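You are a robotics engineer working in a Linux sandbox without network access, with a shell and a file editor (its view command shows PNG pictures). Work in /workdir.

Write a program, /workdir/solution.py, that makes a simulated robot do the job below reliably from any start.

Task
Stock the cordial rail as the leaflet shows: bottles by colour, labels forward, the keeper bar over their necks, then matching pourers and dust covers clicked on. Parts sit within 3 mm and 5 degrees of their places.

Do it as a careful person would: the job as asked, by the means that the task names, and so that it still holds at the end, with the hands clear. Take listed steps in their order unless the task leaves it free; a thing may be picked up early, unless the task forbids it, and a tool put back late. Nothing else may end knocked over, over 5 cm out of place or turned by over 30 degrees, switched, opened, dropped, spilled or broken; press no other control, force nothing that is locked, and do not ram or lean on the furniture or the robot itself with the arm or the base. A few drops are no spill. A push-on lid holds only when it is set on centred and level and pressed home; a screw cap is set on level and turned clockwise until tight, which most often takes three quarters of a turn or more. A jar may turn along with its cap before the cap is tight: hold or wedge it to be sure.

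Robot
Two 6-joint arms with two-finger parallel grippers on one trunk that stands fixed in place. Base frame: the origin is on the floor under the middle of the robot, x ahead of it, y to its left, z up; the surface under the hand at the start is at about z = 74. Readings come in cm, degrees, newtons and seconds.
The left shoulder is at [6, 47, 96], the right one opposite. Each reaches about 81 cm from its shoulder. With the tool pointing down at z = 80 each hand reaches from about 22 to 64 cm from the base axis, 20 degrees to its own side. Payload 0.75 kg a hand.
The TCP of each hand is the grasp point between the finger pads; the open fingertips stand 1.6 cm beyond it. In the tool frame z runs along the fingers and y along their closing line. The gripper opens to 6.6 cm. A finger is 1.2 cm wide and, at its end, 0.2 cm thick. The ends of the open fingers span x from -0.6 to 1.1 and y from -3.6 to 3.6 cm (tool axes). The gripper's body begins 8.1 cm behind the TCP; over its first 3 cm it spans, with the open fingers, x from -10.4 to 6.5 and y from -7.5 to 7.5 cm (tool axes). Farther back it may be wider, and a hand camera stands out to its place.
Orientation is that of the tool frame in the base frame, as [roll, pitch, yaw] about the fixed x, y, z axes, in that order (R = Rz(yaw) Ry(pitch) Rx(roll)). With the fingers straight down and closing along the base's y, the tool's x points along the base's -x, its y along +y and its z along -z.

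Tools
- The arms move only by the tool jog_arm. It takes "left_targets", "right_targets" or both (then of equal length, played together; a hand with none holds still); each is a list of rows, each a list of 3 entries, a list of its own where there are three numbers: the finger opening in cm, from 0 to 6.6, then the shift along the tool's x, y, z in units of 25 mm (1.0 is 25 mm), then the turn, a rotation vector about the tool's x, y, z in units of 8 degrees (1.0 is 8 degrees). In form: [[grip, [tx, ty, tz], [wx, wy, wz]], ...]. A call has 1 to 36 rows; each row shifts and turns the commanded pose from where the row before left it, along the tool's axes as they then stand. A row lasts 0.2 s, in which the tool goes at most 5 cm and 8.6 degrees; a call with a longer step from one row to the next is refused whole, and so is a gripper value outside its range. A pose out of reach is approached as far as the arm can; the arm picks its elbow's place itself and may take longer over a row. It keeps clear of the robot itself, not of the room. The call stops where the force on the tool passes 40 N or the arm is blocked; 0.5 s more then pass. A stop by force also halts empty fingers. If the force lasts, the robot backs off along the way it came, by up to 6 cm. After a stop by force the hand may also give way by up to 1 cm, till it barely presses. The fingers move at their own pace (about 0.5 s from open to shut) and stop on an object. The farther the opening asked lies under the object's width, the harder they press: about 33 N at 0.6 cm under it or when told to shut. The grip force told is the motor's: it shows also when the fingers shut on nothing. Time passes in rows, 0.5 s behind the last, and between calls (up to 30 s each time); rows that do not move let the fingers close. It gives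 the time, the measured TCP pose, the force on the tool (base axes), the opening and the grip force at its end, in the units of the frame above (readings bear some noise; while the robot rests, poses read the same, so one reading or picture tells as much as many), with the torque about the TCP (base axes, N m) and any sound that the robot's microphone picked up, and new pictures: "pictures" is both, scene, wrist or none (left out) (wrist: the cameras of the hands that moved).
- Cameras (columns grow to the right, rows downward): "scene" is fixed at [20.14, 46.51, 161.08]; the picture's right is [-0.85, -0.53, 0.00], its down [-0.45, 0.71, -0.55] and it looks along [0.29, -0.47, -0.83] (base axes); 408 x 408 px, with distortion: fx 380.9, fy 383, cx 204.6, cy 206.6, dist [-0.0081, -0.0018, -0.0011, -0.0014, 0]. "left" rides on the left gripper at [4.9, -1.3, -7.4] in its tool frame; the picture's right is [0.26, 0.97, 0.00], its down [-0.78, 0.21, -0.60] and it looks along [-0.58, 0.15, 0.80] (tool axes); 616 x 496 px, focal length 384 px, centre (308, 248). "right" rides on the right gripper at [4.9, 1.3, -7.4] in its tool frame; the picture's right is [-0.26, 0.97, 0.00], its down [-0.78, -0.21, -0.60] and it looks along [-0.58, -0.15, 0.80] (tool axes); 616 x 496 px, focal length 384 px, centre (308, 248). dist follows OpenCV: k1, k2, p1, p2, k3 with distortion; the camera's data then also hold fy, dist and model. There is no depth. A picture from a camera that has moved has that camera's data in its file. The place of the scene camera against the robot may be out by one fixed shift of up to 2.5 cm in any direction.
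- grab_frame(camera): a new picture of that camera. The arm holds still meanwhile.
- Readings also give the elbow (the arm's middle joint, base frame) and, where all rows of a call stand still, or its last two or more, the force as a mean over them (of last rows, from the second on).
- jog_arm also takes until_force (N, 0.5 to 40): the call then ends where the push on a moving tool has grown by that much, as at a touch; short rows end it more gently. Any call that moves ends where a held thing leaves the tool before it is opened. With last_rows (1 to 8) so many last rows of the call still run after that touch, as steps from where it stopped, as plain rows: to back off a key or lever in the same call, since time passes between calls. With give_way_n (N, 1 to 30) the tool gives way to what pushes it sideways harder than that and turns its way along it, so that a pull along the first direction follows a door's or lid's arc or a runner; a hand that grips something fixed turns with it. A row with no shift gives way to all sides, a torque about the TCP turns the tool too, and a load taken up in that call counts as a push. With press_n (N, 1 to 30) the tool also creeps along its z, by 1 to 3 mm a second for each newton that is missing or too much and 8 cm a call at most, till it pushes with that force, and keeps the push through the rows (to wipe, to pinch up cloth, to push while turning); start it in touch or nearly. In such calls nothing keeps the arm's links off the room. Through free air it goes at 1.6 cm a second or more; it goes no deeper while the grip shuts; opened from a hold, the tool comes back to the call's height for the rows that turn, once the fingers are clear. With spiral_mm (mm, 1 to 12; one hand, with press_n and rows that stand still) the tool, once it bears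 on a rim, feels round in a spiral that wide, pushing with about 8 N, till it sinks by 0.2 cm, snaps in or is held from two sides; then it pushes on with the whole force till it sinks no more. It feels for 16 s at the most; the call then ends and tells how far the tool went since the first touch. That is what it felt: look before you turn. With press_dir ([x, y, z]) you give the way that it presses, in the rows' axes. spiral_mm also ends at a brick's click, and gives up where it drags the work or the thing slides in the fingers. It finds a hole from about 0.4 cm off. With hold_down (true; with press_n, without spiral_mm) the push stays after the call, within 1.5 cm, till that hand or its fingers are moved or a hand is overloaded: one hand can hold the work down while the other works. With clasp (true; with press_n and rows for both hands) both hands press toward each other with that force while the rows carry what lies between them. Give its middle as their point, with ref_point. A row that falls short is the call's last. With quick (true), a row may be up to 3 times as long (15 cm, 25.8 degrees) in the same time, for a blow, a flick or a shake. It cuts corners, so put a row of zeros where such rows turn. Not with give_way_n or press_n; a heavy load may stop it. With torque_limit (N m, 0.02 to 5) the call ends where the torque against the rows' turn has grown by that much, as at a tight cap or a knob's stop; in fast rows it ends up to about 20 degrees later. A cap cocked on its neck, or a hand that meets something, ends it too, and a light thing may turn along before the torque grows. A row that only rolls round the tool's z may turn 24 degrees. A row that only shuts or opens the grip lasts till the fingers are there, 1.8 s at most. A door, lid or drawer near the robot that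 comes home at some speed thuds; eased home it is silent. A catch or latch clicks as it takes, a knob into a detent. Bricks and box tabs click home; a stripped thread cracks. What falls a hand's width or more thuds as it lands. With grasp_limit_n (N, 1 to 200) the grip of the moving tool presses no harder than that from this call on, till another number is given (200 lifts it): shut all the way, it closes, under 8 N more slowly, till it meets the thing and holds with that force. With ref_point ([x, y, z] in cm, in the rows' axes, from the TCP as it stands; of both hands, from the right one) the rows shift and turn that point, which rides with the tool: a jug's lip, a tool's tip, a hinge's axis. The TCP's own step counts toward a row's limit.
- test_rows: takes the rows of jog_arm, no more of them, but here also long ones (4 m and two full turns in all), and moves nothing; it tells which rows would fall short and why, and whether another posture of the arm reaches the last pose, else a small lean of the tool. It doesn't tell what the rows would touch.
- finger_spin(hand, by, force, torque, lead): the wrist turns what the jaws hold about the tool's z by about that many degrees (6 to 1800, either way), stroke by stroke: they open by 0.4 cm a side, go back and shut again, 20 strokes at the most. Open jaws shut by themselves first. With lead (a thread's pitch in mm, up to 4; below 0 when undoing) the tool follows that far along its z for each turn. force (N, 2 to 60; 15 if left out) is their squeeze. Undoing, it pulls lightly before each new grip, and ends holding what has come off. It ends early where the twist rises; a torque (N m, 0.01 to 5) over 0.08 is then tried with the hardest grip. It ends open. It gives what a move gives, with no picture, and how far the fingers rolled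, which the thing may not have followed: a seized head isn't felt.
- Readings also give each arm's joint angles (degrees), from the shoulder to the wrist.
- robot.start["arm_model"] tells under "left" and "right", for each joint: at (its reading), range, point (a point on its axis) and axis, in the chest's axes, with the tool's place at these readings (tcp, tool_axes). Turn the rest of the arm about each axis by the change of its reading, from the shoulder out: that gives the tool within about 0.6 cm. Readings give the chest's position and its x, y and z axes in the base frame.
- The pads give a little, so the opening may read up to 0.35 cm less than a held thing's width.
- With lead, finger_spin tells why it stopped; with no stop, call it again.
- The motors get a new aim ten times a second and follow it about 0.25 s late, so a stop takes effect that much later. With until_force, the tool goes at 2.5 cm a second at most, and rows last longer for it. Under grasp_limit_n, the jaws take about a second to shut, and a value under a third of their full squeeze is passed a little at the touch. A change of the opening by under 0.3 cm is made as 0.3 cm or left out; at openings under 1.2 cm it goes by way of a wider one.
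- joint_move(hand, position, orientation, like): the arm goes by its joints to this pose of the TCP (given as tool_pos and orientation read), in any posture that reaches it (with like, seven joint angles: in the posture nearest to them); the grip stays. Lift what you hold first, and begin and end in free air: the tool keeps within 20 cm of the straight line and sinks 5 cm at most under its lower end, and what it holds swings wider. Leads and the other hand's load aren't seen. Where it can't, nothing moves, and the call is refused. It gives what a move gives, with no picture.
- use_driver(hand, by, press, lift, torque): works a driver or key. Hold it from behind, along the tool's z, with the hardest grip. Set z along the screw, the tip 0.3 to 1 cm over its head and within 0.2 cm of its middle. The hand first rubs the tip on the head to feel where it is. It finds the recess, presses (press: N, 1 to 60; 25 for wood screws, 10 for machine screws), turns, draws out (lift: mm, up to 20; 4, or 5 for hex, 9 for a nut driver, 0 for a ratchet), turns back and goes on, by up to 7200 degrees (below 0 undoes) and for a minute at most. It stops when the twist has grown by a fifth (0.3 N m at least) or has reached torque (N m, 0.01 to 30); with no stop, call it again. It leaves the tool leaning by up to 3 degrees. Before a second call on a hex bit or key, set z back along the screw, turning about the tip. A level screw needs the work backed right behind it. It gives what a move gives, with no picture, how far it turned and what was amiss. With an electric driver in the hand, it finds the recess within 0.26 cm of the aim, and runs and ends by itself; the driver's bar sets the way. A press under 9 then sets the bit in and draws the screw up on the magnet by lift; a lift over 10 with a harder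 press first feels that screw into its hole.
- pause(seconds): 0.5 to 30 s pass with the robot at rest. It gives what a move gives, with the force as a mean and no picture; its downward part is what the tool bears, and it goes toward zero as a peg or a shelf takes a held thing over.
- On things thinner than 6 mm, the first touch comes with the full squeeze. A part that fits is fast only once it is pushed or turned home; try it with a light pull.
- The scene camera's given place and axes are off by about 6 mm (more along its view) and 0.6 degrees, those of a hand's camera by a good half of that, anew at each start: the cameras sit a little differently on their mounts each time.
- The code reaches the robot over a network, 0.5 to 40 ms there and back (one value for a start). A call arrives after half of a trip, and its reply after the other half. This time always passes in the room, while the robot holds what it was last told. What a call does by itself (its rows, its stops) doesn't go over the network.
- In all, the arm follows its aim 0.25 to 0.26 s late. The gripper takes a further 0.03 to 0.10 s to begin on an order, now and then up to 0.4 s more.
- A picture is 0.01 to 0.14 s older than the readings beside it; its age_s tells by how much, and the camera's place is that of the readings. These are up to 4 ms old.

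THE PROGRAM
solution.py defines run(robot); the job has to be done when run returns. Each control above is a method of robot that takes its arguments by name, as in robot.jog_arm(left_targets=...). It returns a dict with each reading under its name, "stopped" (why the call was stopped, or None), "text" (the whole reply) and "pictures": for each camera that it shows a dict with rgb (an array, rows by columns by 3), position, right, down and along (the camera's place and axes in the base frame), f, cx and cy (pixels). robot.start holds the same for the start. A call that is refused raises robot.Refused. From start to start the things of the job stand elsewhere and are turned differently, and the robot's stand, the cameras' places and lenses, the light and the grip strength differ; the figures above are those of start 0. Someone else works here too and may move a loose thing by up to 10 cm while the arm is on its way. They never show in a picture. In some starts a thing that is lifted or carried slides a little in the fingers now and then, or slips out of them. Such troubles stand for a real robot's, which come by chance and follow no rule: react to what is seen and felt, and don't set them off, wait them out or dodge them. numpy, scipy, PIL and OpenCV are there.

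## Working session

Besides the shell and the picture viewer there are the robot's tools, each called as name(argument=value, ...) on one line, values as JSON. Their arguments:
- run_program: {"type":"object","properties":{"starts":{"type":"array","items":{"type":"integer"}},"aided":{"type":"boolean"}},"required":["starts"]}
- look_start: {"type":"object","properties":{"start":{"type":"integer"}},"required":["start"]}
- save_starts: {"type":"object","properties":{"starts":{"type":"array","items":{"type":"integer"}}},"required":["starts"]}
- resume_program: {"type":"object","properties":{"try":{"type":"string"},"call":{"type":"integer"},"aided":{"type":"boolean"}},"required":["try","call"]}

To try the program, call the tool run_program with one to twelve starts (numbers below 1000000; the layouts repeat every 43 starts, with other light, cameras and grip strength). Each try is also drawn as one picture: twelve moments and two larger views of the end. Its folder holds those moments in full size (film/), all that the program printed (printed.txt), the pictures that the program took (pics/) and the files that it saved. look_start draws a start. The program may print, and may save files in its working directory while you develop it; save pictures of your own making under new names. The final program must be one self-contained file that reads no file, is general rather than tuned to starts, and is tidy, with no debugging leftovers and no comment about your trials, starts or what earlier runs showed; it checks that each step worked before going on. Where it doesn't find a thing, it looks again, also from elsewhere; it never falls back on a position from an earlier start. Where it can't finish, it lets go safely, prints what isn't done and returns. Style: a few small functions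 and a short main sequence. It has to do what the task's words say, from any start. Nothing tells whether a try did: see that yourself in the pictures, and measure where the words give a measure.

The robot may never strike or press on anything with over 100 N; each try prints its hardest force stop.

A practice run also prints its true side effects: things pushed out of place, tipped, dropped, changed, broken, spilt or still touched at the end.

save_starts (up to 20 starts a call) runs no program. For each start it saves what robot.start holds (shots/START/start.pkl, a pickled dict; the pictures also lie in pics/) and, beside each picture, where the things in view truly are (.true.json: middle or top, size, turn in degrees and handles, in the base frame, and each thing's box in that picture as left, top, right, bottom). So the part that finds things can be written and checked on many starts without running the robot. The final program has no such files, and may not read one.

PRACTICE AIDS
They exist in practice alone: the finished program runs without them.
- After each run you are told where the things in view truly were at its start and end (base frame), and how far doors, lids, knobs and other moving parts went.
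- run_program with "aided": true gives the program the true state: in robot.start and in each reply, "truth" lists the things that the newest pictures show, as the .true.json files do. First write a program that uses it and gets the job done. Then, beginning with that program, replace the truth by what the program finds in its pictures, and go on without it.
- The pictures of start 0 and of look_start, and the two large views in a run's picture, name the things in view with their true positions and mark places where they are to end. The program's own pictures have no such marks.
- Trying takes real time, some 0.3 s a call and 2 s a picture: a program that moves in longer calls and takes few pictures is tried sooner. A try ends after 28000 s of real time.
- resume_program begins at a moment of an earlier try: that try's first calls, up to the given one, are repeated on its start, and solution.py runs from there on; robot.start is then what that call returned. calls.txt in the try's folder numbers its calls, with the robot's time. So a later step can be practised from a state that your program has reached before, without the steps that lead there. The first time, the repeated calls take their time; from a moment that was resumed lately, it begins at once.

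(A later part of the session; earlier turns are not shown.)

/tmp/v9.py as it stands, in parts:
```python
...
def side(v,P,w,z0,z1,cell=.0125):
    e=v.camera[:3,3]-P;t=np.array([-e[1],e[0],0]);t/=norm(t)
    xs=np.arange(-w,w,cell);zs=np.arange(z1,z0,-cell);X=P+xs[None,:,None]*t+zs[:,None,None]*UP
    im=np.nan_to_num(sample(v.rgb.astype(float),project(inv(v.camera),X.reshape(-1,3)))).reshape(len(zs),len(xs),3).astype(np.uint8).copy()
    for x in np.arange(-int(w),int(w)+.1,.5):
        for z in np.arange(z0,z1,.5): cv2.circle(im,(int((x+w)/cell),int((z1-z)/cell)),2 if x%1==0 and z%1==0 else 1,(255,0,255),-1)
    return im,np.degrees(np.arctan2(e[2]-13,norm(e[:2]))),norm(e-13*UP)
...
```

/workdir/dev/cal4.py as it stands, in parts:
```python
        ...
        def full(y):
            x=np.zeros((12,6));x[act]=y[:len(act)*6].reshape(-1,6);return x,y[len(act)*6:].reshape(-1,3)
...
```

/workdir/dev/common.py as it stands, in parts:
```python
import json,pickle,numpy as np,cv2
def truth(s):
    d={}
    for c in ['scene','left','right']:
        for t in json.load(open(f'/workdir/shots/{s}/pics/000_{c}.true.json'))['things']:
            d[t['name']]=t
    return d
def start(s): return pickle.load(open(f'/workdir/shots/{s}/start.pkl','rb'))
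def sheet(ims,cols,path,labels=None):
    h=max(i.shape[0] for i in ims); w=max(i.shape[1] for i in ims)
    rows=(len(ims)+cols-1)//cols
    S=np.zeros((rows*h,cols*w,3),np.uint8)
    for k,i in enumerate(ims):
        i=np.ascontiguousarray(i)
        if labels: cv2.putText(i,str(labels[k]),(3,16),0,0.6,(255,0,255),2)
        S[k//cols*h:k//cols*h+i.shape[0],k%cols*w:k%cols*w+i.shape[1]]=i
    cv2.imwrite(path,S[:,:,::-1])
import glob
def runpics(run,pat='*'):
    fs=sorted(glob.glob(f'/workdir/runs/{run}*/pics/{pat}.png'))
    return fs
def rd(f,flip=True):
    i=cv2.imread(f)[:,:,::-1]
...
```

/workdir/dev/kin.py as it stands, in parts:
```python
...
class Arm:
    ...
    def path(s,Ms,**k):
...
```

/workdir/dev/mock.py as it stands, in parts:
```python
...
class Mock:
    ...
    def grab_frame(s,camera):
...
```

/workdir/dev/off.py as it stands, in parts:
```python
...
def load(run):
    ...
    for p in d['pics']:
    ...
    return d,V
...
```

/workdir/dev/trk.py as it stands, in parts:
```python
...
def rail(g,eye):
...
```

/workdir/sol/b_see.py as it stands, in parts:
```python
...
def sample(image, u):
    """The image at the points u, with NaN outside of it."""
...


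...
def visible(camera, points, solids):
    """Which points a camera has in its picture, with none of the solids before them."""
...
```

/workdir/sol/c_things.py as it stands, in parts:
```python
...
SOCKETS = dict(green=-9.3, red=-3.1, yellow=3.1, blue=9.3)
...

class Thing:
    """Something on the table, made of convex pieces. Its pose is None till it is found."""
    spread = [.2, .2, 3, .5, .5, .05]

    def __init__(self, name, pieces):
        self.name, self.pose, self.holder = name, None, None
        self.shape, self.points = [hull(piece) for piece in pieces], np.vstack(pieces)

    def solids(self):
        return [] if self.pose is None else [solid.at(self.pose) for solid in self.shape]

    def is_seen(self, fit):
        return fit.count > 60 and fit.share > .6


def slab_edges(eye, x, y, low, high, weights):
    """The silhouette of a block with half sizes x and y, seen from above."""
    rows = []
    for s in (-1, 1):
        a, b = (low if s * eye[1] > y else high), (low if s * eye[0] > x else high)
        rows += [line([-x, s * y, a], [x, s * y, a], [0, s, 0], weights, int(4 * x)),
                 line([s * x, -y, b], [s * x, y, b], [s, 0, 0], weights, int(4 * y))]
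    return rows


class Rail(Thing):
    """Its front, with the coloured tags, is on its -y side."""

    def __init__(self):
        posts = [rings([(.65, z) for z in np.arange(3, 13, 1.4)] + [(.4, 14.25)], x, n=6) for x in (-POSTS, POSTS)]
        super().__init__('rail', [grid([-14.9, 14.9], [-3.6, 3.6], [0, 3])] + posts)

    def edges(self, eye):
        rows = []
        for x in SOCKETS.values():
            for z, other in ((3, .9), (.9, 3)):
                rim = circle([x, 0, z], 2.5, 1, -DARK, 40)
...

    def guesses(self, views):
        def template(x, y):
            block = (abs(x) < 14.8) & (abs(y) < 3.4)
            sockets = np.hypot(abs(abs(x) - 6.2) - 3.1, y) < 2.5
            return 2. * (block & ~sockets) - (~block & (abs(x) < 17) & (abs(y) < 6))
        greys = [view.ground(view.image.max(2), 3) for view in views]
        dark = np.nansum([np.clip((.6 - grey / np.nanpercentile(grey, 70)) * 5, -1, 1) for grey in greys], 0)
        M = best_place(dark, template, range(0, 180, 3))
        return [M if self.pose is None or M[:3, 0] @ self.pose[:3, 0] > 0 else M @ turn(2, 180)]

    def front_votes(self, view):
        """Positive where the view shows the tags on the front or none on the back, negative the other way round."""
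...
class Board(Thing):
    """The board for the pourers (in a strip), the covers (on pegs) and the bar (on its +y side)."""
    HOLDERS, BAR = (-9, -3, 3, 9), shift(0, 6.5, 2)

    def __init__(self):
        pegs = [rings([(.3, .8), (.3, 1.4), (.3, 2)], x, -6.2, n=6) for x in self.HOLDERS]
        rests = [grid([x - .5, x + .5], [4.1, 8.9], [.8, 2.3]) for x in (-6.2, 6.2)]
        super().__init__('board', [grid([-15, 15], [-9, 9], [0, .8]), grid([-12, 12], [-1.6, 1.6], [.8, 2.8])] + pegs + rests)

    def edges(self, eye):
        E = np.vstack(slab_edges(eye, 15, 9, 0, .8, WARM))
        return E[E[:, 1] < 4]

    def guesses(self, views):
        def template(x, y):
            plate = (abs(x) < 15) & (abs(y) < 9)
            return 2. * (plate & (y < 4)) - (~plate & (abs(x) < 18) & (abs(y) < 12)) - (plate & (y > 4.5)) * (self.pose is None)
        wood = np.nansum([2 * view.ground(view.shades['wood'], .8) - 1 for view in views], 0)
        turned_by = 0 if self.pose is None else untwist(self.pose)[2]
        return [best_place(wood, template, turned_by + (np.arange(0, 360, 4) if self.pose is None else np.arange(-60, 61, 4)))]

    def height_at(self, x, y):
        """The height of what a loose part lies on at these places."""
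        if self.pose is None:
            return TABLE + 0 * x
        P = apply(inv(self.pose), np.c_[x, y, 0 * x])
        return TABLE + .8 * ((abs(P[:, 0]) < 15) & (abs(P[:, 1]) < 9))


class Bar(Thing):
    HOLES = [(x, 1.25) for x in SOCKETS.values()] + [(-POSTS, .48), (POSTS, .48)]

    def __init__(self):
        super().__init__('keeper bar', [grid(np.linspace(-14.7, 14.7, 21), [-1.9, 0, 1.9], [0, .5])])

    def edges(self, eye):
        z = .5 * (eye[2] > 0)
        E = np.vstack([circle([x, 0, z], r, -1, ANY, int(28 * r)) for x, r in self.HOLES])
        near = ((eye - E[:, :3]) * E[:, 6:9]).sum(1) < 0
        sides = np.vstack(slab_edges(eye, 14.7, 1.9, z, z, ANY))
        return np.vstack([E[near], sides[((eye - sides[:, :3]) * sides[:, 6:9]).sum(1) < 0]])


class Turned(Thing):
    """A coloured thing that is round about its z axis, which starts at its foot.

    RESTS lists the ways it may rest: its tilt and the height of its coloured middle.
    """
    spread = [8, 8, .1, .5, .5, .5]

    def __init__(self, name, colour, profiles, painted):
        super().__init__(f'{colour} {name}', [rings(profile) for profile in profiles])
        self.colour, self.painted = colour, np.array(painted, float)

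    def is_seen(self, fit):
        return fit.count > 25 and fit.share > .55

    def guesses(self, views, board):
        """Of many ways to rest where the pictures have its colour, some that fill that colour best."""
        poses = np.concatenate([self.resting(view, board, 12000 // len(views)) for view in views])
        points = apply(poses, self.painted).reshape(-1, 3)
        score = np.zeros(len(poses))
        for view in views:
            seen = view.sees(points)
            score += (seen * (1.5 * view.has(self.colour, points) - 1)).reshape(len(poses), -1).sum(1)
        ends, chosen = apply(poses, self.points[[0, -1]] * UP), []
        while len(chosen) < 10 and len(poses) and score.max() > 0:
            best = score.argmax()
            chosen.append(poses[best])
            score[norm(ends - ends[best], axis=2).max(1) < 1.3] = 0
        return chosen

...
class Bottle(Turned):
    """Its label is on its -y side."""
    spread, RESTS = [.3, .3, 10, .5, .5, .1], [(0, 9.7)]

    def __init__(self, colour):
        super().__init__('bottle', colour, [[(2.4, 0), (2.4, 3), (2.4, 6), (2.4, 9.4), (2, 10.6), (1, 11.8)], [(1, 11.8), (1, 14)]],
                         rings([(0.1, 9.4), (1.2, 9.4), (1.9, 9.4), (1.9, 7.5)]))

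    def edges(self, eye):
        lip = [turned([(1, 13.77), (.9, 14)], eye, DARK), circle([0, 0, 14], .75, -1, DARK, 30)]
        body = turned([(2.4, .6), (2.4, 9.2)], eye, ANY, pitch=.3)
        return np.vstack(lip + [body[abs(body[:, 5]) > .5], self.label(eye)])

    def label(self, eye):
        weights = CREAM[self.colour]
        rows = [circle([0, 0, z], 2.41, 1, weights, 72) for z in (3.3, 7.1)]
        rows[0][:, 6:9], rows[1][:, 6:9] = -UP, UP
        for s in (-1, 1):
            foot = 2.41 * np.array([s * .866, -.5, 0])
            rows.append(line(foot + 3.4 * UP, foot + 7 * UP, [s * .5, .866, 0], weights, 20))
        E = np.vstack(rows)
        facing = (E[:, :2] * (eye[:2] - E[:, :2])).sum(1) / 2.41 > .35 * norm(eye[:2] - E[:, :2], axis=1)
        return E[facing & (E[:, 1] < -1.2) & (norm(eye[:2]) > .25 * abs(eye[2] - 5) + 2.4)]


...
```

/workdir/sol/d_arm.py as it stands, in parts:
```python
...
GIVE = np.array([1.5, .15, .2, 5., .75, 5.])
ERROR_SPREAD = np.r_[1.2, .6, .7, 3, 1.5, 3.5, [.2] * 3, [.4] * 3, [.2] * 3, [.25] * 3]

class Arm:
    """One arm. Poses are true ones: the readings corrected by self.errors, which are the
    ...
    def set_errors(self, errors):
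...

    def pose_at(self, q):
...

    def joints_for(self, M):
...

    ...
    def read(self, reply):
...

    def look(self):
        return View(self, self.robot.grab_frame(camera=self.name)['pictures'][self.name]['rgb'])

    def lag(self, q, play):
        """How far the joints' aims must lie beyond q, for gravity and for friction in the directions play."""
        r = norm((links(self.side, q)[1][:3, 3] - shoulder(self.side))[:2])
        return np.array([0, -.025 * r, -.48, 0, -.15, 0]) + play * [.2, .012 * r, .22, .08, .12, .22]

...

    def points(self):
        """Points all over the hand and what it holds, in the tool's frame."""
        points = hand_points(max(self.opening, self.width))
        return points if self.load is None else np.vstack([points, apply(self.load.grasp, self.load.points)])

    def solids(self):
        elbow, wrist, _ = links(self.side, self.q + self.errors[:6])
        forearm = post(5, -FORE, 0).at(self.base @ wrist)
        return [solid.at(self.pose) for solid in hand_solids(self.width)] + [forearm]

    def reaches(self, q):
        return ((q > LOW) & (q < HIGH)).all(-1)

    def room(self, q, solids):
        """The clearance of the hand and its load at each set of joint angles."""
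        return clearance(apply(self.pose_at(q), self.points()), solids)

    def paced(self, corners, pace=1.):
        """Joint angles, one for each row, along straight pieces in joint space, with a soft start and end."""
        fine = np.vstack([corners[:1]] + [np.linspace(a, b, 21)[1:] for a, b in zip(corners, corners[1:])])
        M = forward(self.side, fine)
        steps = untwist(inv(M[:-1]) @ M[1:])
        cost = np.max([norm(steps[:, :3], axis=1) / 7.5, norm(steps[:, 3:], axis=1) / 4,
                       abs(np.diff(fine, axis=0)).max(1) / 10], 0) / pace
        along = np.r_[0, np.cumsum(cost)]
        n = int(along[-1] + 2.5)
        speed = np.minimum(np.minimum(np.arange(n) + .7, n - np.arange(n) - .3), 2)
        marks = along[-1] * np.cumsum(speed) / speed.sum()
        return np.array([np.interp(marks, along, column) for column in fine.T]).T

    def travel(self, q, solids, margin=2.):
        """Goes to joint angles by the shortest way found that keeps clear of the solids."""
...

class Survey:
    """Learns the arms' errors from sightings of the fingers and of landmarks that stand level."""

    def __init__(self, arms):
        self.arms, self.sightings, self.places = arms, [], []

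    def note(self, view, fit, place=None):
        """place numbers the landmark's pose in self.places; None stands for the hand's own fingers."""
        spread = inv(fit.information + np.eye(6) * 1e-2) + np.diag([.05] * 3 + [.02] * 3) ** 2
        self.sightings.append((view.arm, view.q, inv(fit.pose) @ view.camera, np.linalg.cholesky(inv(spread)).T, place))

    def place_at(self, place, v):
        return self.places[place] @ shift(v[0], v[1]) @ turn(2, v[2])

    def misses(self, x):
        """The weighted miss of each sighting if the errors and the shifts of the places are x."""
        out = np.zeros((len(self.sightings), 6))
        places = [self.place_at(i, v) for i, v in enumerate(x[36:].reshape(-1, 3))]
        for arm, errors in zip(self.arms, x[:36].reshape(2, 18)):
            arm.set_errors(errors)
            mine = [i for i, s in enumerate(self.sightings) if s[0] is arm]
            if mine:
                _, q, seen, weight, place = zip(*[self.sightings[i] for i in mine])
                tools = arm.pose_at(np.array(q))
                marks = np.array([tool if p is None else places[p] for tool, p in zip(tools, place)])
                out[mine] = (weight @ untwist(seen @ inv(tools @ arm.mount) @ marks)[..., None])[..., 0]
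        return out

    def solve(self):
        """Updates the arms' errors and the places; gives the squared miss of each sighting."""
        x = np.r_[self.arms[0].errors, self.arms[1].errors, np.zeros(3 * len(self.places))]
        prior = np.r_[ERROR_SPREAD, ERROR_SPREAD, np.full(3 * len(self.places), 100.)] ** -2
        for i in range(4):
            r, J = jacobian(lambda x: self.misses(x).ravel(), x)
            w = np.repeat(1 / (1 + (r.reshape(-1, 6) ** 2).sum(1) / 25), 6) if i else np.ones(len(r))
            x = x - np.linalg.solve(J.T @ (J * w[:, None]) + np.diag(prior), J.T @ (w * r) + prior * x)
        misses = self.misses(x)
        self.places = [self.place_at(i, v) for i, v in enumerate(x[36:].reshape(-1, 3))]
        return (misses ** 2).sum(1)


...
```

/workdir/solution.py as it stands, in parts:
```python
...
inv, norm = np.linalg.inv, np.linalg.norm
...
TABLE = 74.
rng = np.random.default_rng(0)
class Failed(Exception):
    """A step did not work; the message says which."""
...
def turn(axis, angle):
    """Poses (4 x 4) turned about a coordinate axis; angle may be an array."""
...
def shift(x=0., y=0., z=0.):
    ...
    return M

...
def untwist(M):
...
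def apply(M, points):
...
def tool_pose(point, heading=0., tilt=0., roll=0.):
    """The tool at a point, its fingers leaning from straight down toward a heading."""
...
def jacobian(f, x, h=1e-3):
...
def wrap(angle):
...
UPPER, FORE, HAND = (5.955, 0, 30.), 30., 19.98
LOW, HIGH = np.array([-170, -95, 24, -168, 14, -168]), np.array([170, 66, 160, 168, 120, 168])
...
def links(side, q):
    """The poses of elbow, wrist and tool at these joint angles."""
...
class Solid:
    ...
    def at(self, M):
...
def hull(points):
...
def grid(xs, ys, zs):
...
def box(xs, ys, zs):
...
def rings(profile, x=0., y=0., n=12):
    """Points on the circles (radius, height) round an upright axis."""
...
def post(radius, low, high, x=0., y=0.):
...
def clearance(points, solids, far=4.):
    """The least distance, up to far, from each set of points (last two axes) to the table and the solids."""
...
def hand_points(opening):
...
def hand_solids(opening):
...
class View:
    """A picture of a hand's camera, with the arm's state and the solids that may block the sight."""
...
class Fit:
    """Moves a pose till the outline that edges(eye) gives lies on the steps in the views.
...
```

```bash
cd /workdir/sol; python3 - <<'E'
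s=open('c_things.py').read()
a=s.index('class Thing:');b=s.index('def slab_edges')
s=s[:a]+'''class Thing:
    """Something made of convex pieces. Its pose, None till it is found, follows its carrier: a hand or the rail."""
    spread = [.2, .2, 3, .5, .5, .05]

    def __init__(self, name, pieces):
        self.name, self.local, self.carrier = name, None, None
        self.shape, self.points = [hull(piece) for piece in pieces], np.vstack(pieces)

    @property
    def pose(self):
        return self.carrier.pose @ self.local if self.carrier else self.local

    def put(self, pose, carrier=None):
        self.local, self.carrier = inv(carrier.pose) @ pose if carrier else pose, carrier

    def solids(self):
        pose = self.pose
        return [] if pose is None else [solid.at(pose) for solid in self.shape]

    def is_seen(self, fit):
        return fit.count > 60 and fit.share > .6


'''+s[b:]
s=s.replace("    def guesses(self, views):\n","    def guesses(self, views, board):\n")
s=s.replace('''        return np.vstack([E[near], sides[((eye - sides[:, :3]) * sides[:, 6:9]).sum(1) < 0]])
''','''        return np.vstack([E[near], sides[((eye - sides[:, :3]) * sides[:, 6:9]).sum(1) < 0]])

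    def guesses(self, views, board):
        return [board.pose @ board.BAR]
''')
open('c_things.py','w').write(s)

s=open('d_arm.py').read()
a=s.index('    def look(self):');b=s.index('    def lag(');s=s[:a]+s[b:]
a=s.index('    def points(self):');b=s.index('    def paced(')
s=s[:a]+'''    def solids(self):
        wrist = self.base @ links(self.side, self.q + self.errors[:6])[1]
        return [solid.at(self.pose) for solid in hand_solids(self.width)] + [FOREARM.at(wrist)]

    def reaches(self, q):
        return ((q > LOW) & (q < HIGH)).all(-1)

    def room(self, q, solids):
        """The clearance of forearm, hand and load at each set of joint angles."""
        _, wrist, tool = (self.base @ M for M in links(self.side, q + self.errors[:6]))
        parts = [apply(wrist, FOREARM_POINTS), apply(tool, hand_points(max(self.opening, self.width)))]
        if self.load:
            parts.append(apply(tool @ self.load.local, self.load.points))
        return np.min([clearance(points, solids) for points in parts], 0)

'''+s[b:]
s=s.replace('''ERROR_SPREAD =''','''FOREARM, FOREARM_POINTS = post(5, -FORE, 3), rings([(4.5, z) for z in (3, -4, -11, -18, -25)], n=6)
ERROR_SPREAD =''')
a=s.index('class Survey:')
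s=s[:a]+'''class Survey:
    """Learns the arms' errors from sightings of landmarks that stand level."""

    def __init__(self, arms):
        self.arms, self.sightings, self.places = arms, [], []

    def note(self, view, fit, place):
        """place numbers the landmark's pose in self.places."""
        spread = inv(fit.information + np.eye(6) * 1e-2) + np.diag([.05] * 3 + [.02] * 3) ** 2
        self.sightings.append((view.arm, view.q, inv(fit.pose) @ view.camera, np.linalg.cholesky(inv(spread)).T, place))

    def shifted(self, x):
        return [M @ shift(v[0], v[1]) @ turn(2, v[2]) for M, v in zip(self.places, x[36:].reshape(-1, 3))]

    def misses(self, x):
        """The weighted miss of each sighting if the errors and the shifts of the places are x."""
        out, places = np.zeros((len(self.sightings), 6)), np.array(self.shifted(x))
        for arm, errors in zip(self.arms, x[:36].reshape(2, 18)):
            arm.set_errors(errors)
            mine = [i for i, s in enumerate(self.sightings) if s[0] is arm]
            if mine:
                _, q, seen, weight, place = map(np.array, zip(*[self.sightings[i] for i in mine]))
                out[mine] = (weight @ untwist(seen @ inv(arm.pose_at(q) @ arm.mount) @ places[place])[..., None])[..., 0]
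        return out

    def solve(self):
        """Updates the arms' errors and the places; gives the squared miss of each sighting."""
        x = np.r_[self.arms[0].errors, self.arms[1].errors, np.zeros(3 * len(self.places))]
        prior = np.r_[ERROR_SPREAD, ERROR_SPREAD, np.full(3 * len(self.places), 100.)] ** -2
        for i in range(4):
            r, J = jacobian(lambda x: self.misses(x).ravel(), x)
            w = np.repeat(1 / (1 + (r.reshape(-1, 6) ** 2).sum(1) / 25), 6) if i else np.ones(len(r))
            x = x - np.linalg.solve(J.T @ (J * w[:, None]) + np.diag(prior), J.T @ (w * r) + prior * x)
        misses = self.misses(x)
        self.places = self.shifted(x)
        return (misses ** 2).sum(1)


def look_poses(arm, target, distances, slant, n=6000):
    """Random joint angles at which the hand's camera has a point in the open part of its picture."""
    heading, tilt, roll = rng.uniform(-180, 180, n), slant * np.sqrt(rng.random(n)), rng.uniform(-180, 180, n)
    cameras = shift(*target) @ turn(2, heading) @ turn(1, 180 - tilt) @ turn(2, roll) @ shift(z=-rng.uniform(*distances, n))
    q = arm.joints_for(cameras @ turn(0, -14) @ inv(arm.mount))
    return q[arm.reaches(q)]


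def varied(candidates, start, n):
    """n of the joint angles that differ most from each other, in an order that is short to go from start."""
    scale, chosen = np.array([10, 10, 15, 50, 25, 80]), list(candidates[:1])
    while 0 < len(chosen) < n:
        chosen.append(candidates[norm((candidates[:, None] - chosen) / scale, axis=2).min(1).argmax()])
    order = [start]
    while chosen:
        order.append(chosen.pop(int(np.argmin([abs(q - order[-1]).max() for q in chosen]))))
    return order[1:]
'''
open('d_arm.py','w').write(s)
E
cat > e_bench.py <<'E'


# ------------------------------------------------------------------ finding

LIMITS = [box([10, 130], [-130, 100], [60, TABLE]),    # table
          box([76, 130], [-130, 100], [60, 105]),      # leaflets
          box([10, 130], [-130, -42], [60, 82]),       # other work on the right
          box([-30, 14], [-30, 30], [0, 160])]         # trunk
UNEXPLORED = box([10, 130], [-70, 70], [60, 91])


class Bench:
    """The arms, the things, and the ways to find these."""

    def __init__(self, robot):
        self.robot = robot
        self.arms = self.left, self.right = Arm(robot, 'left'), Arm(robot, 'right')
        self.rail, self.board, self.bar = Rail(), Board(), Bar()
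        self.bottles, self.pourers, self.covers = ([kind(colour) for colour in SOCKETS] for kind in (Bottle, Pourer, Cover))
        self.things = [self.rail, self.board, self.bar] + self.bottles + self.pourers + self.covers
        self.limits, self.survey, self.marks = LIMITS + [UNEXPLORED], Survey(self.arms), {}

    def other(self, arm):
        return self.arms[arm is self.left]

    def solids(self, *but):
        return [solid for thing in self.things if thing not in but for solid in thing.solids()]

    def obstacles(self, arm):
        return self.limits + self.solids(arm.load) + self.other(arm).solids()

    def go(self, arm, q):
        arm.travel(q, self.obstacles(arm))

    def park(self, arm):
        self.go(arm, arm.joints_for(tool_pose([36, -42 * arm.side, 108], 0, 10)))

    def look(self, arm, q=None):
        if q is not None:
            self.go(arm, q)
        return View(arm, self.robot.grab_frame(camera=arm.name)['pictures'][arm.name]['rgb'], self.other(arm).solids())

    def viewpoints(self, arm, points, distances, slant=45):
        """Free joint angles from which the hand's camera sees the points, those that see most of them first."""
        q = look_poses(arm, points.mean(0), distances, slant)[:500]
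        q = q[arm.room(q, self.obstacles(arm)) > 2.5]
        fingers, others = hand_solids(arm.width)[:2], self.other(arm).solids()
        share = np.array([visible(tool @ arm.mount, points, [f.at(tool) for f in fingers] + others).mean()
                          for tool in arm.pose_at(q)])
        order = np.argsort(-share, kind='stable')
        return q[order[share[order] > .7 * share.max(initial=0)]]

    def best_fit(self, thing, views, guesses, spread, reach):
        """The best of the fits that start from the guesses, or None if none shows the thing."""
        blockers = self.solids(thing)
        fits = [Fit(views, thing.edges, M, spread, reach, blockers) for M in guesses]
        return max(filter(thing.is_seen, fits), key=lambda fit: fit.count * fit.share, default=None)

    def spot(self, thing, views):
        """Finds a loose thing anywhere in the views; tells whether it did."""
        fit = self.best_fit(thing, views, thing.guesses(views, self.board), thing.spread, thing.reach)
        if fit:
            thing.put(fit.pose)
        return fit is not None

    def sight(self, view, mark):
        """Adds what a view shows of a landmark to the survey; gives the miss, or None if it does not show."""
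        survey = self.survey
        known = [] if mark.pose is None else [mark.pose]
        settled = sum(s[0] is view.arm for s in survey.sightings) >= 5
        fit = settled and self.best_fit(mark, [view], known, [1, 1, 1, .5, .5, .5], 11)
        fit = fit or self.best_fit(mark, [view], known + mark.guesses([view], self.board), [3, 3, 3, 1.5, 1.5, 1.5], 22)
        if not fit:
            return None
        if mark in self.marks:
            survey.note(view, fit, self.marks[mark])
            if survey.solve()[-1] > 80 and settled:
                del self.marks[mark], survey.sightings[-1]
        if mark not in self.marks:
            self.marks[mark] = len(survey.places)
            survey.places.append(shift(*fit.pose[:2, 3], mark.height) @ turn(2, untwist(fit.pose)[2]))
            survey.note(view, fit, self.marks[mark])
        miss = survey.solve()[-1]
        for thing, place in self.marks.items():
            thing.put(survey.places[place])
        return miss

    def calibrate(self, arm, marks, region):
        """Looks at the first landmark from many sides, till the sightings agree on the arm's errors; gives the views."""
        for _ in range(4):
            for q in varied(self.viewpoints(arm, region, (34, 46)), arm.q, 1):
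                self.sight(self.look(arm, q), marks[0])
            if marks[0].pose is None:
                continue
            views = []
            for q in varied(self.viewpoints(arm, apply(marks[0].pose, marks[0].outline), (24, 38), 50), arm.q, 9):
                views.append(self.look(arm, q))
                for mark in marks:
                    self.sight(views[-1], mark)
            mine = [s[0] is arm for s in self.survey.sightings]
            misses = self.survey.solve()[mine]
            if (misses < 30).sum() >= max(7, .8 * len(misses)):
                return views
            self.survey.sightings = [s for s in self.survey.sightings if s[0] is not arm]
            arm.set_errors(np.zeros(18))
            for mark in marks:
                self.marks.pop(mark, None)
        raise Failed(f'the {marks[0].name} could not be surveyed')
E
python3 - <<'E'
s=open('/workdir/sol/c_things.py').read()
s=s.replace("    spread = [.2, .2, 3, .5, .5, .05]\n","    spread, reach, height = [.2, .2, 3, .5, .5, .05], 22, TABLE\n")
s=s.replace('''    """Its front, with the coloured tags, is on its -y side."""
''','''    """Its front, with the coloured tags, is on its -y side."""
    outline = grid(np.linspace(-15, 15, 9), [-3.4, 3.4], [3])
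''')
s=s.replace("shift(0, 6.5, 2)\n","shift(0, 6.5, 2)\n    outline = grid(np.linspace(-18, 18, 7), [-10, -3, 3, 9], [1])\n")
s=s.replace("class Bar(Thing):\n","class Bar(Thing):\n    height = TABLE + 2\n")
s=s.replace("    spread = [8, 8, .1, .5, .5, .5]\n","    spread, reach = [8, 8, .1, .5, .5, .5], 7\n")
s=s.replace("spread, RESTS = [.3, .3, 10, .5, .5, .1], [(0, 9.7)]","spread, reach, RESTS = [.3, .3, 10, .5, .5, .1], 16, [(0, 9.7)]")
open('/workdir/sol/c_things.py','w').write(s)
E
cd ../dev; cat > log.py <<'E'


# ---- development logging
import pickle,time,sys
np.set_printoptions(precision=2,suppress=True,linewidth=220)
TRUTH={};PICS=[];CALLS=[];STATE={};TAG=['']
def note(*a): print(f'[{len(CALLS)}]',*a)
class Spy:
    def __init__(s,r): s.r=r;s.start=r.start;s.Refused=r.Refused;s.keep(r.start)
    def keep(s,rep):
        for t in rep.get('truth') or []:
            o=TRUTH.get(t['name'])
            if o and norm(np.array(o['centre'])-t['centre'])>1.5 and not any(a.load for a in STATE['b'].arms): note('MOVED',t['name'],o['centre'],t['centre'],o['yaw'],t['yaw'],t['tilt'],[a.pose[:3,3] for a in STATE['b'].arms])
            TRUTH[t['name']]=t
    def __getattr__(s,n):
        def f(**k):
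            rep=getattr(s.r,n)(**k);s.keep(rep)
            CALLS.append((n,k,{a:b for a,b in rep.items() if a not in('pictures','truth')}))
            if n=='grab_frame':
                b=STATE['b'];arm=getattr(b,k['camera'])
                PICS.append(dict(h=arm.name,q=arm.q,width=arm.width,call=len(CALLS),tag=TAG[0],truth=dict(TRUTH),other=(b.other(arm).q,b.other(arm).width),things={t.name:(t.pose,t.carrier and t.carrier.name) for t in b.things}))
            else:
                snd=[f'{a}: {v}' for a,v in rep.items() if ('sound' in a or 'heard' in a) and v]
                if rep.get('stopped') or snd: note('!!',rep.get('stopped'),snd)
            return rep
        return f
_Bench=Bench
def Bench(robot):
    b=STATE['b']=_Bench(robot);return b
def dump():
    b=STATE['b'];pickle.dump(dict(pics=PICS,calls=CALLS,errors=[a.errors for a in b.arms],things={t.name:(t.pose,t.carrier and t.carrier.name) for t in b.things}),open('log.pkl','wb'))
E
cat > wrap.py <<'E'

def run(robot):
    import traceback
    out=sys.stdout;sys.stdout=open('out.txt','w',buffering=1);t0=time.time();c0=time.process_time()
    try: main(Spy(robot))
    except Exception as e:
        traceback.print_exc(file=sys.stdout);print('ERR',repr(e)[:200],file=out)
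    note('real',round(time.time()-t0),'cpu',round(time.process_time()-c0),'pics',len(PICS));dump()
    sys.stdout=out
E
cat > mk.sh <<'E'
#!/bin/bash
cd /workdir; cat sol/[a-y]_*.py dev/log.py "$@" dev/wrap.py > solution.py; python3 -m py_compile solution.py
E
cat > t_survey.py <<'E'
_sight=_Bench.sight
def sight(s,v,m):
    r=_sight(s,v,m);note(v.arm.name,m.name,r and round(r,1),s.marks.get(m),None if m.pose is None else untwist(m.pose)[2:5]);return r
_Bench.sight=sight
def main(robot):
    b=Bench(robot);L,R=b.arms
    b.park(R);TAG[0]='rail'
    vs=b.calibrate(L,[b.rail],grid(range(32,70,4),range(-14,32,4),[77]));note('votes',[b.rail.front_votes(v) for v in vs])
    TAG[0]='bottles'
    for q in varied(b.viewpoints(L,grid(range(34,60,4),range(24,58,4),[83]),(28,38)),L.q,4): b.look(L,q)
    b.park(L);TAG[0]='board'
    vs=b.calibrate(R,[b.board,b.bar],grid(range(28,70,4),range(-32,0,4),[75]))
    TAG[0]='rail2'
    for q in varied(b.viewpoints(R,apply(b.rail.pose,b.rail.outline),(24,40),60),R.q,2): b.sight(b.look(R,q),b.rail)
    note(b.survey.solve().round());note(L.errors);note(R.errors)
E
./mk.sh dev/t_survey.py; cat > /tmp/m.py <<'E'
import sys;sys.path.insert(0,'/workdir/dev')
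from mock import *
os.chdir('/workdir/tmp');G=runpy.run_path('/workdir/solution.py');import time
b=G['Bench'](Mock(1,G));L,R=b.arms;t=time.time();b.park(R)
q=b.viewpoints(L,G['grid'](range(32,70,4),range(-14,32,4),[77]),(34,46));print(len(q),time.time()-t);b.go(L,q[0]);print(time.time()-t)
v=b.look(L);print(b.sight(v,b.rail),time.time()-t)
E
python3 /tmp/m.py
```

```text
270 0.14225339889526367
0.15814614295959473
[0] left rail None None None
None 0.3825569152832031
```

run_program(starts=[24,13,33], aided=true)

```text
start 24: the program ran to its end; ended at 49 s after 25 calls; force stops 0; side effects: none; picture: runs/018_start24/film.png
truly, at the start (base frame, cm): cordial rail middle [47.2, 16.6, 81.1], turned -178.0 degrees; keeper bar middle [44.1, -6.8, 76.2], turned -6.0 degrees; apple cordial bottle middle [39.4, 35.8, 81.8], turned -86.0 degrees; cherry cordial bottle middle [49.0, 28.1, 81.8], turned -86.0 degrees; lemon cordial bottle middle [48.4, 36.5, 81.8], turned -86.0 degrees; blueberry cordial bottle middle [40.0, 27.5, 81.8], turned -86.0 degrees; green pourer middle [46.4, -13.5, 78.3], turned -96.0 degrees; green dust cover middle [33.8, -18.4, 76.9], turned -96.0 degrees; red pourer middle [34.5, -12.2, 78.3], turned -96.0 degrees; red dust cover middle [54.3, -18.9, 75.5], turned -51.0 degrees; yellow pourer middle [67.2, -27.9, 75.3], turned -51.0 degrees; yellow dust cover middle [39.8, -19.1, 76.9], turned -96.0 degrees; blue pourer middle [40.5, -12.9, 78.3], turned -96.0 degrees; blue dust cover middle [44.7, -17.6, 75.5], turned -82.0 degrees; pourer board middle [43.4, -13.2, 75.4], turned -96.0 degrees; bottle board middle [44.2, 32.0, 74.6], turned -86.0 degrees
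truly, at the end (base frame, cm): cordial rail middle [47.2, 16.6, 81.1], turned -178.0 degrees; keeper bar middle [44.1, -6.8, 76.2], turned -6.0 degrees; apple cordial bottle middle [39.4, 35.8, 81.8], turned -86.0 degrees; cherry cordial bottle middle [49.0, 28.1, 81.8], turned -86.0 degrees; lemon cordial bottle middle [48.4, 36.5, 81.8], turned -86.0 degrees; blueberry cordial bottle middle [40.0, 27.5, 81.8], turned -86.0 degrees; green pourer middle [46.4, -13.5, 78.3], turned -96.0 degrees; green dust cover middle [33.8, -18.4, 76.9], turned -96.0 degrees; red dust cover middle [54.3, -18.9, 75.5], turned -51.0 degrees; yellow pourer middle [67.2, -27.9, 75.3], turned -51.0 degrees; yellow dust cover middle [39.8, -19.1, 76.9], turned -96.0 degrees; blue pourer middle [40.5, -12.9, 78.3], turned -96.0 degrees; blue dust cover middle [44.7, -17.6, 75.5], turned -82.0 degrees; sugar tin middle [53.5, -51.0, 74.9], turned -90.0 degrees; pourer board middle [43.4, -13.2, 75.4], turned -96.0 degrees
ERR Failed('the left arm stopped: stopped in row 12 (left hand): the arm was blocked (upper arm on something outside); the commanded pose is now the measured one')

start 13: the program ran to its end; ended at 41 s after 22 calls; force stops 0; side effects: none; picture: runs/018_start13/film.png
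truly, at the start (base frame, cm): cordial rail middle [51.9, 12.2, 81.1], turned 96.0 degrees; keeper bar middle [46.6, -14.3, 76.2], turned -3.0 degrees; apple cordial bottle middle [39.9, 41.5, 81.8], turned -80.0 degrees; cherry cordial bottle middle [50.2, 34.8, 81.8], turned -80.0 degrees; lemon cordial bottle middle [48.8, 43.1, 81.8], turned -80.0 degrees; blueberry cordial bottle middle [41.4, 33.3, 81.8], turned -80.0 degrees; green pourer middle [49.3, -20.9, 78.3], turned -93.0 degrees; green dust cover middle [35.4, -22.7, 75.5], turned 173.0 degrees; red pourer middle [28.3, -19.9, 75.8], turned 34.0 degrees; red dust cover middle [59.3, -28.8, 75.5], turned -29.0 degrees; yellow pourer middle [55.2, -21.2, 78.3], turned -93.0 degrees; yellow dust cover middle [40.2, -24.4, 75.5], turned -6.0 degrees; blue pourer middle [43.3, -20.6, 78.3], turned -93.0 degrees; blue dust cover middle [49.0, -27.1, 76.9], turned -93.0 degrees; pourer board middle [46.3, -20.8, 75.4], turned -93.0 degrees; bottle board middle [45.1, 38.2, 74.6], turned -80.0 degrees
truly, at the end (base frame, cm): cordial rail middle [51.9, 12.2, 81.1], turned 96.0 degrees; keeper bar middle [46.6, -14.3, 76.2], turned -3.0 degrees; apple cordial bottle middle [39.9, 41.5, 81.8], turned -80.0 degrees; cherry cordial bottle middle [50.2, 34.8, 81.8], turned -80.0 degrees; lemon cordial bottle middle [48.8, 43.1, 81.8], turned -80.0 degrees; blueberry cordial bottle middle [41.4, 33.3, 81.8], turned -80.0 degrees; green pourer middle [49.3, -20.9, 78.3], turned -93.0 degrees; green dust cover middle [35.4, -22.7, 75.5], turned 173.0 degrees; red pourer middle [28.3, -19.9, 75.8], turned 34.0 degrees; red dust cover middle [59.3, -28.8, 75.5], turned -29.0 degrees; yellow pourer middle [55.2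, -21.2, 78.3], turned -93.0 degrees; yellow dust cover middle [40.2, -24.4, 75.5], turned -6.0 degrees; blue pourer middle [43.3, -20.6, 78.3], turned -93.0 degrees; blue dust cover middle [49.0, -27.1, 76.9], turned -93.0 degrees; bottle board middle [45.1, 38.2, 74.6], turned -80.0 degrees; sugar tin middle [53.5, -51.0, 74.9], turned -90.0 degrees
ERR Failed('the left arm stopped: stopped in row 8 (left hand): the arm was blocked (upper arm on something outside); the commanded pose is now the measured one')

start 33: the program ran to its end; ended at 48 s after 25 calls; force stops 0; side effects: none; picture: runs/018_start33/film.png
truly, at the start (base frame, cm): cordial rail middle [41.0, 4.6, 81.1], turned 77.0 degrees; keeper bar middle [40.5, -15.5, 76.2], turned 0.0 degrees; apple cordial bottle middle [35.9, 37.9, 81.8], turned -77.0 degrees; cherry cordial bottle middle [46.6, 31.7, 81.8], turned -77.0 degrees; lemon cordial bottle middle [44.7, 39.9, 81.8], turned -77.0 degrees; blueberry cordial bottle middle [37.8, 29.7, 81.8], turned -77.0 degrees; green pourer middle [43.5, -22.0, 78.3], turned -90.0 degrees; green dust cover middle [31.5, -28.2, 76.9], turned -90.0 degrees; red pourer middle [31.5, -22.0, 78.3], turned -90.0 degrees; red dust cover middle [49.6, -25.4, 75.5], turned 146.0 degrees; yellow pourer middle [60.0, -24.3, 75.9], turned -54.0 degrees; yellow dust cover middle [35.0, -27.5, 75.5], turned -88.0 degrees; blue pourer middle [37.5, -22.0, 78.3], turned -90.0 degrees; blue dust cover middle [43.5, -28.2, 76.9], turned -90.0 degrees; pourer board middle [40.5, -22.0, 75.4], turned -90.0 degrees; bottle board middle [41.3, 34.8, 74.6], turned -77.0 degrees
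truly, at the end (base frame, cm): cordial rail middle [41.0, 4.6, 81.1], turned 77.0 degrees; keeper bar middle [40.5, -15.5, 76.2], turned 0.0 degrees; apple cordial bottle middle [35.9, 37.9, 81.8], turned -77.0 degrees; cherry cordial bottle middle [46.6, 31.7, 81.8], turned -77.0 degrees; lemon cordial bottle middle [44.7, 39.9, 81.8], turned -77.0 degrees; blueberry cordial bottle middle [37.8, 29.7, 81.8], turned -77.0 degrees; green pourer middle [43.5, -22.0, 78.3], turned -90.0 degrees; green dust cover middle [31.5, -28.2, 76.9], turned -90.0 degrees; red pourer middle [31.5, -22.0, 78.3], turned -90.0 degrees; red dust cover middle [49.6, -25.4, 75.5], turned 146.0 degrees; yellow pourer middle [60.0, -24.3, 75.9], turned -54.0 degrees; yellow dust cover middle [35.0, -27.5, 75.5], turned -88.0 degrees; blue pourer middle [37.5, -22.0, 78.3], turned -90.0 degrees; blue dust cover middle [43.5, -28.2, 76.9], turned -90.0 degrees; bottle board middle [41.3, 34.8, 74.6], turned -77.0 degrees; sugar tin middle [48.5, -51.0, 74.9], turned -90.0 degrees
ERR Failed('the left arm stopped: stopped in row 14 (left hand): the arm was blocked (forearm on something outside); the commanded pose is now the measured one')
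```

```bash
cd /workdir; for s in 24 13 33; do grep -v "^ " runs/018_start$s/out.txt | cut -c1-170; python3 - <<E
import pickle
d=pickle.load(open('runs/018_start$s/log.pkl','rb'))
for c in d['calls'][-5:]:
    if c[0]=='jog_arm': print(c[2]['left_joint angles'],c[2]['left_elbow'],c[2]['left_tool_pos'],c[2]['left_force'])
E
done
```

```text
[3] left rail 0.0 0 [ 1.6  46.99 17.16]
[5] left rail 0.4 0 [ 1.76 47.23 17.14]
[7] left rail 1.5 0 [ 2.34 47.18 16.48]
[9] left rail 4.7 0 [ 2.2  47.14 16.51]
[11] left rail 1.8 0 [ 2.32 47.16 16.48]
[13] left rail 2.5 0 [ 2.22 47.15 16.53]
[16] left rail 1.7 0 [ 2.22 47.16 16.55]
[18] left rail 1.2 0 [ 2.23 47.16 16.56]
[20] left rail 4.7 0 [ 2.22 47.16 16.57]
[22] left rail 4.5 0 [ 2.21 47.16 16.56]
[22] votes [-6, 0, -5, -4, -5, 0, -8, 0, 0]
[25] !! stopped in row 12 (left hand): the arm was blocked (upper arm on something outside); the commanded pose is now the measured one []
Traceback (most recent call last):
<run_path>.Failed: the left arm stopped: stopped in row 12 (left hand): the arm was blocked (upper arm on something outside); the commanded pose is now the measured one
[25] real 46 cpu 4 pics 11
[59.2, 39.9, 0.0, 40.9, -34.8, 101.4, -131.5] [18.2, 26.52, 115.2] [42.25, 7.96, 103.5] [-6.3, 11.6, -3.0]
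[44.6, 40.4, 0.0, 51.8, -46.8, 115.5, -110.3] [23.09, 30.2, 115.01] [47.22, 24.85, 101.81] [4.8, -3.1, 1.1]
[43.3, -39.6, 0.0, 122.2, -59.6, 74.4, -136.5] [-4.6, 56.99, 122.9] [33.22, 44.15, 117.78] [-0.8, 1.6, -3.9]
[3] left rail 1.5 0 [91.56 51.26 11.54]
[5] left rail 0.4 0 [93.97 51.36 11.48]
[7] left rail 40.4 0 [95.16 52.19 11.36]
[9] left rail 0.4 0 [95.52 52.29 11.44]
[11] left rail 1.1 0 [95.61 52.29 11.41]
[13] left rail 0.4 0 [95.63 52.29 11.38]
[15] left rail 2.0 0 [95.61 52.27 11.4 ]
[17] left rail 4.5 0 [95.62 52.24 11.38]
[19] left rail 2.7 0 [95.62 52.24 11.39]
[21] left rail 1.3 0 [95.76 52.23 11.41]
[21] votes [0, 0, 0, 0, 0, 0, 0, 0, 0]
[22] !! stopped in row 8 (left hand): the arm was blocked (upper arm on something outside); the commanded pose is now the measured one []
Traceback (most recent call last):
<run_path>.Failed: the left arm stopped: stopped in row 8 (left hand): the arm was blocked (upper arm on something outside); the commanded pose is now the measured one
[22] real 38 cpu 3 pics 10
[43.9, 21.4, 0.0, 76.8, -17.0, 55.4, -162.1] [17.9, 35.61, 121.71] [49.09, 12.21, 100.27] [7.3, -6.2, 0.7]
[42.9, -13.5, 0.0, 125.5, -43.5, 24.6, -93.3] [5.1, 47.81, 126.61] [40.03, 23.14, 102.91] [3.8, -4.6, 1.3]
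[39.6, -41.0, 0.0, 138.2, -39.9, 25.1, -121.6] [-5.7, 56.69, 122.52] [33.89, 31.0, 110.03] [7.6, -5.0, -2.7]
[3] left rail 0.0 0 [74.36 38.71  4.39]
[5] left rail 0.5 0 [76.73 40.62  3.84]
[7] left rail 0.4 0 [76.09 40.83  3.89]
[9] left rail 1.0 0 [76.21 40.98  3.75]
[11] left rail 5.5 0 [76.33 41.03  3.82]
[13] left rail 1.2 0 [76.34 41.04  3.85]
[16] left rail 5.0 0 [76.35 41.06  3.81]
[18] left rail 3.4 0 [76.31 41.05  3.8 ]
[20] left rail 5.2 0 [76.28 41.05  3.8 ]
[22] left rail 25.5 0 [76.31 41.07  3.8 ]
[22] votes [4, 0, 0, 0, 0, 0, 0, 0, 0]
[25] !! stopped in row 14 (left hand): the arm was blocked (forearm on something outside); the commanded pose is now the measured one []
Traceback (most recent call last):
<run_path>.Failed: the left arm stopped: stopped in row 14 (left hand): the arm was blocked (forearm on something outside); the commanded pose is now the measured one
[25] real 44 cpu 4 pics 11
[51.0, 34.7, 0.0, 48.2, 0.3, 84.9, 168.0] [19.82, 29.9, 117.27] [41.17, 3.45, 101.48] [-7.3, 8.6, -3.4]
[32.0, -4.2, 0.0, 92.1, -16.6, 77.7, 146.5] [9.21, 45.02, 126.39] [41.71, 31.22, 108.91] [4.5, -3.4, 3.8]
[-25.7, -4.7, 0.0, 106.3, 39.7, 95.9, 43.8] [9.09, 48.49, 126.41] [36.54, 47.64, 105.78] [0.5, 0.5, -0.1]
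```

View /workdir/runs/018_start24/film.png

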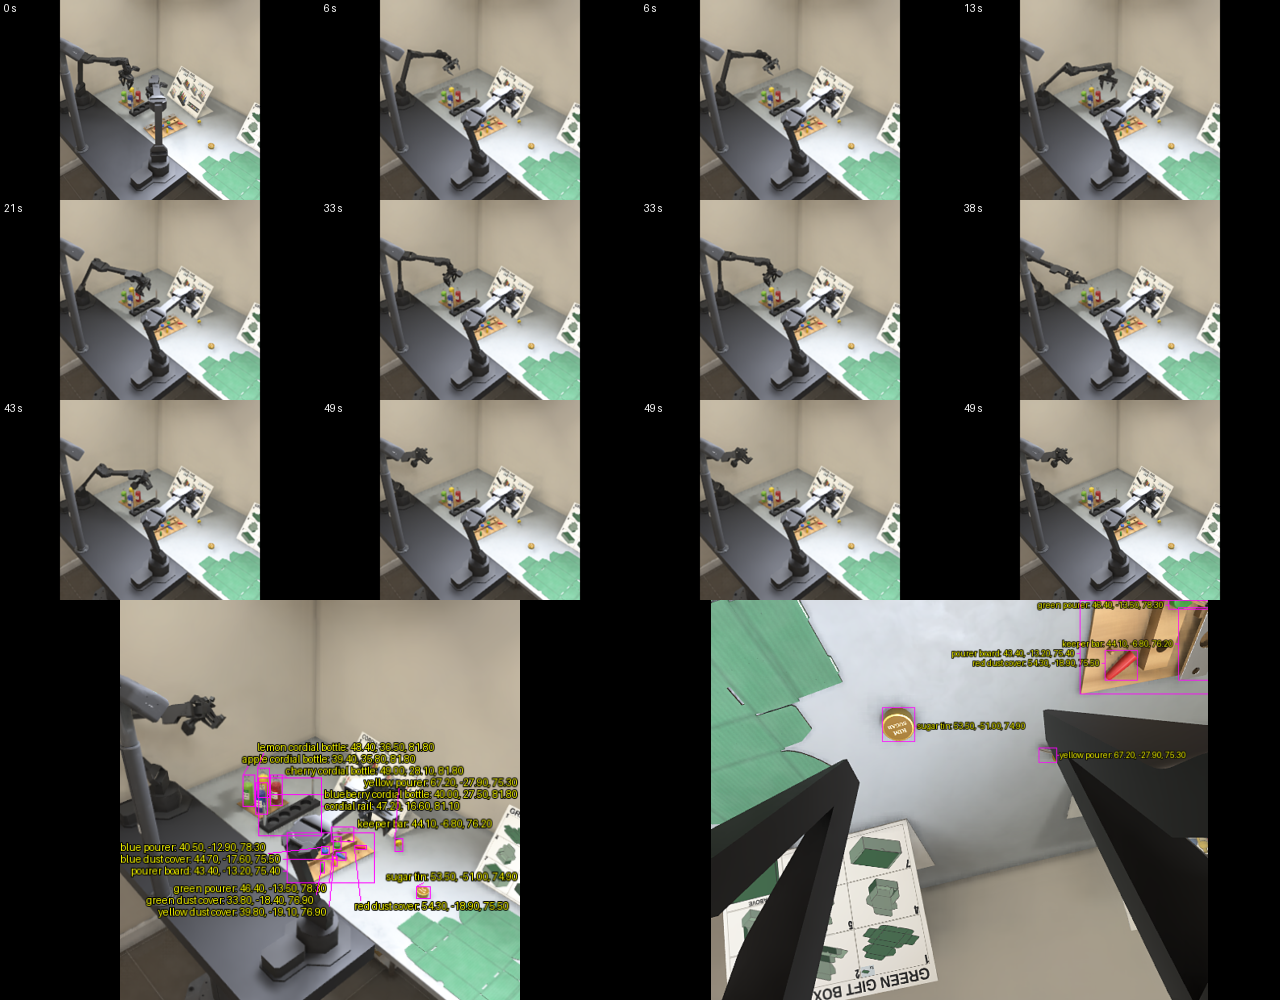

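```bash
cd /workdir/dev; cat > /tmp/w.py <<'E'
exec(open('off.py').read())
for q in([43.3,-39.6,122.2,-59.6,74.4,-136.5],[39.6,-41,138.2,-39.9,25.1,-121.6],[-25.7,-4.7,106.3,39.7,95.9,43.8]): print([M[:3,3] for M in links(-1,np.array(q))])
ims=[];lab=[]
for s in range(0,43):
    p=start(s)['pictures']['scene'];R=np.c_[p['right'],p['down'],p['along']]
    xs=np.arange(100,15,-.4);ys=np.arange(80,30,-.4);X=np.stack(np.broadcast_arrays(xs[:,None],ys[None],74.),-1).reshape(-1,3)
    P=(X-p['position'])@R;u=P[:,:2]/P[:,2:]*p['f']+[p['cx'],p['cy']]
    im=np.nan_to_num(sample(p['rgb'].astype(float),u)).reshape(len(xs),len(ys),3).astype(np.uint8).copy()
    im[::6,50]=(255,0,255);im[::12,25]=(0,0,255);im[::12,75]=(0,0,255);ims.append(im);lab.append(s)
sheet(ims,15,'/workdir/tmp/a.png',lab)
E
python3 /tmp/w.py
```

```text
[array([ -4.58,  56.97, 122.91]), array([ 17.07,  36.56, 126.78]), array([ 33.25,  44.13, 117.81])]
[array([ -5.7 ,  56.68, 122.55]), array([ 17.23,  37.71, 118.79]), array([ 33.9 ,  30.98, 110.07])]
[array([  9.13,  48.51, 126.39]), array([ 35.61,  61.25, 120.35]), array([ 36.53,  47.61, 105.79])]
```

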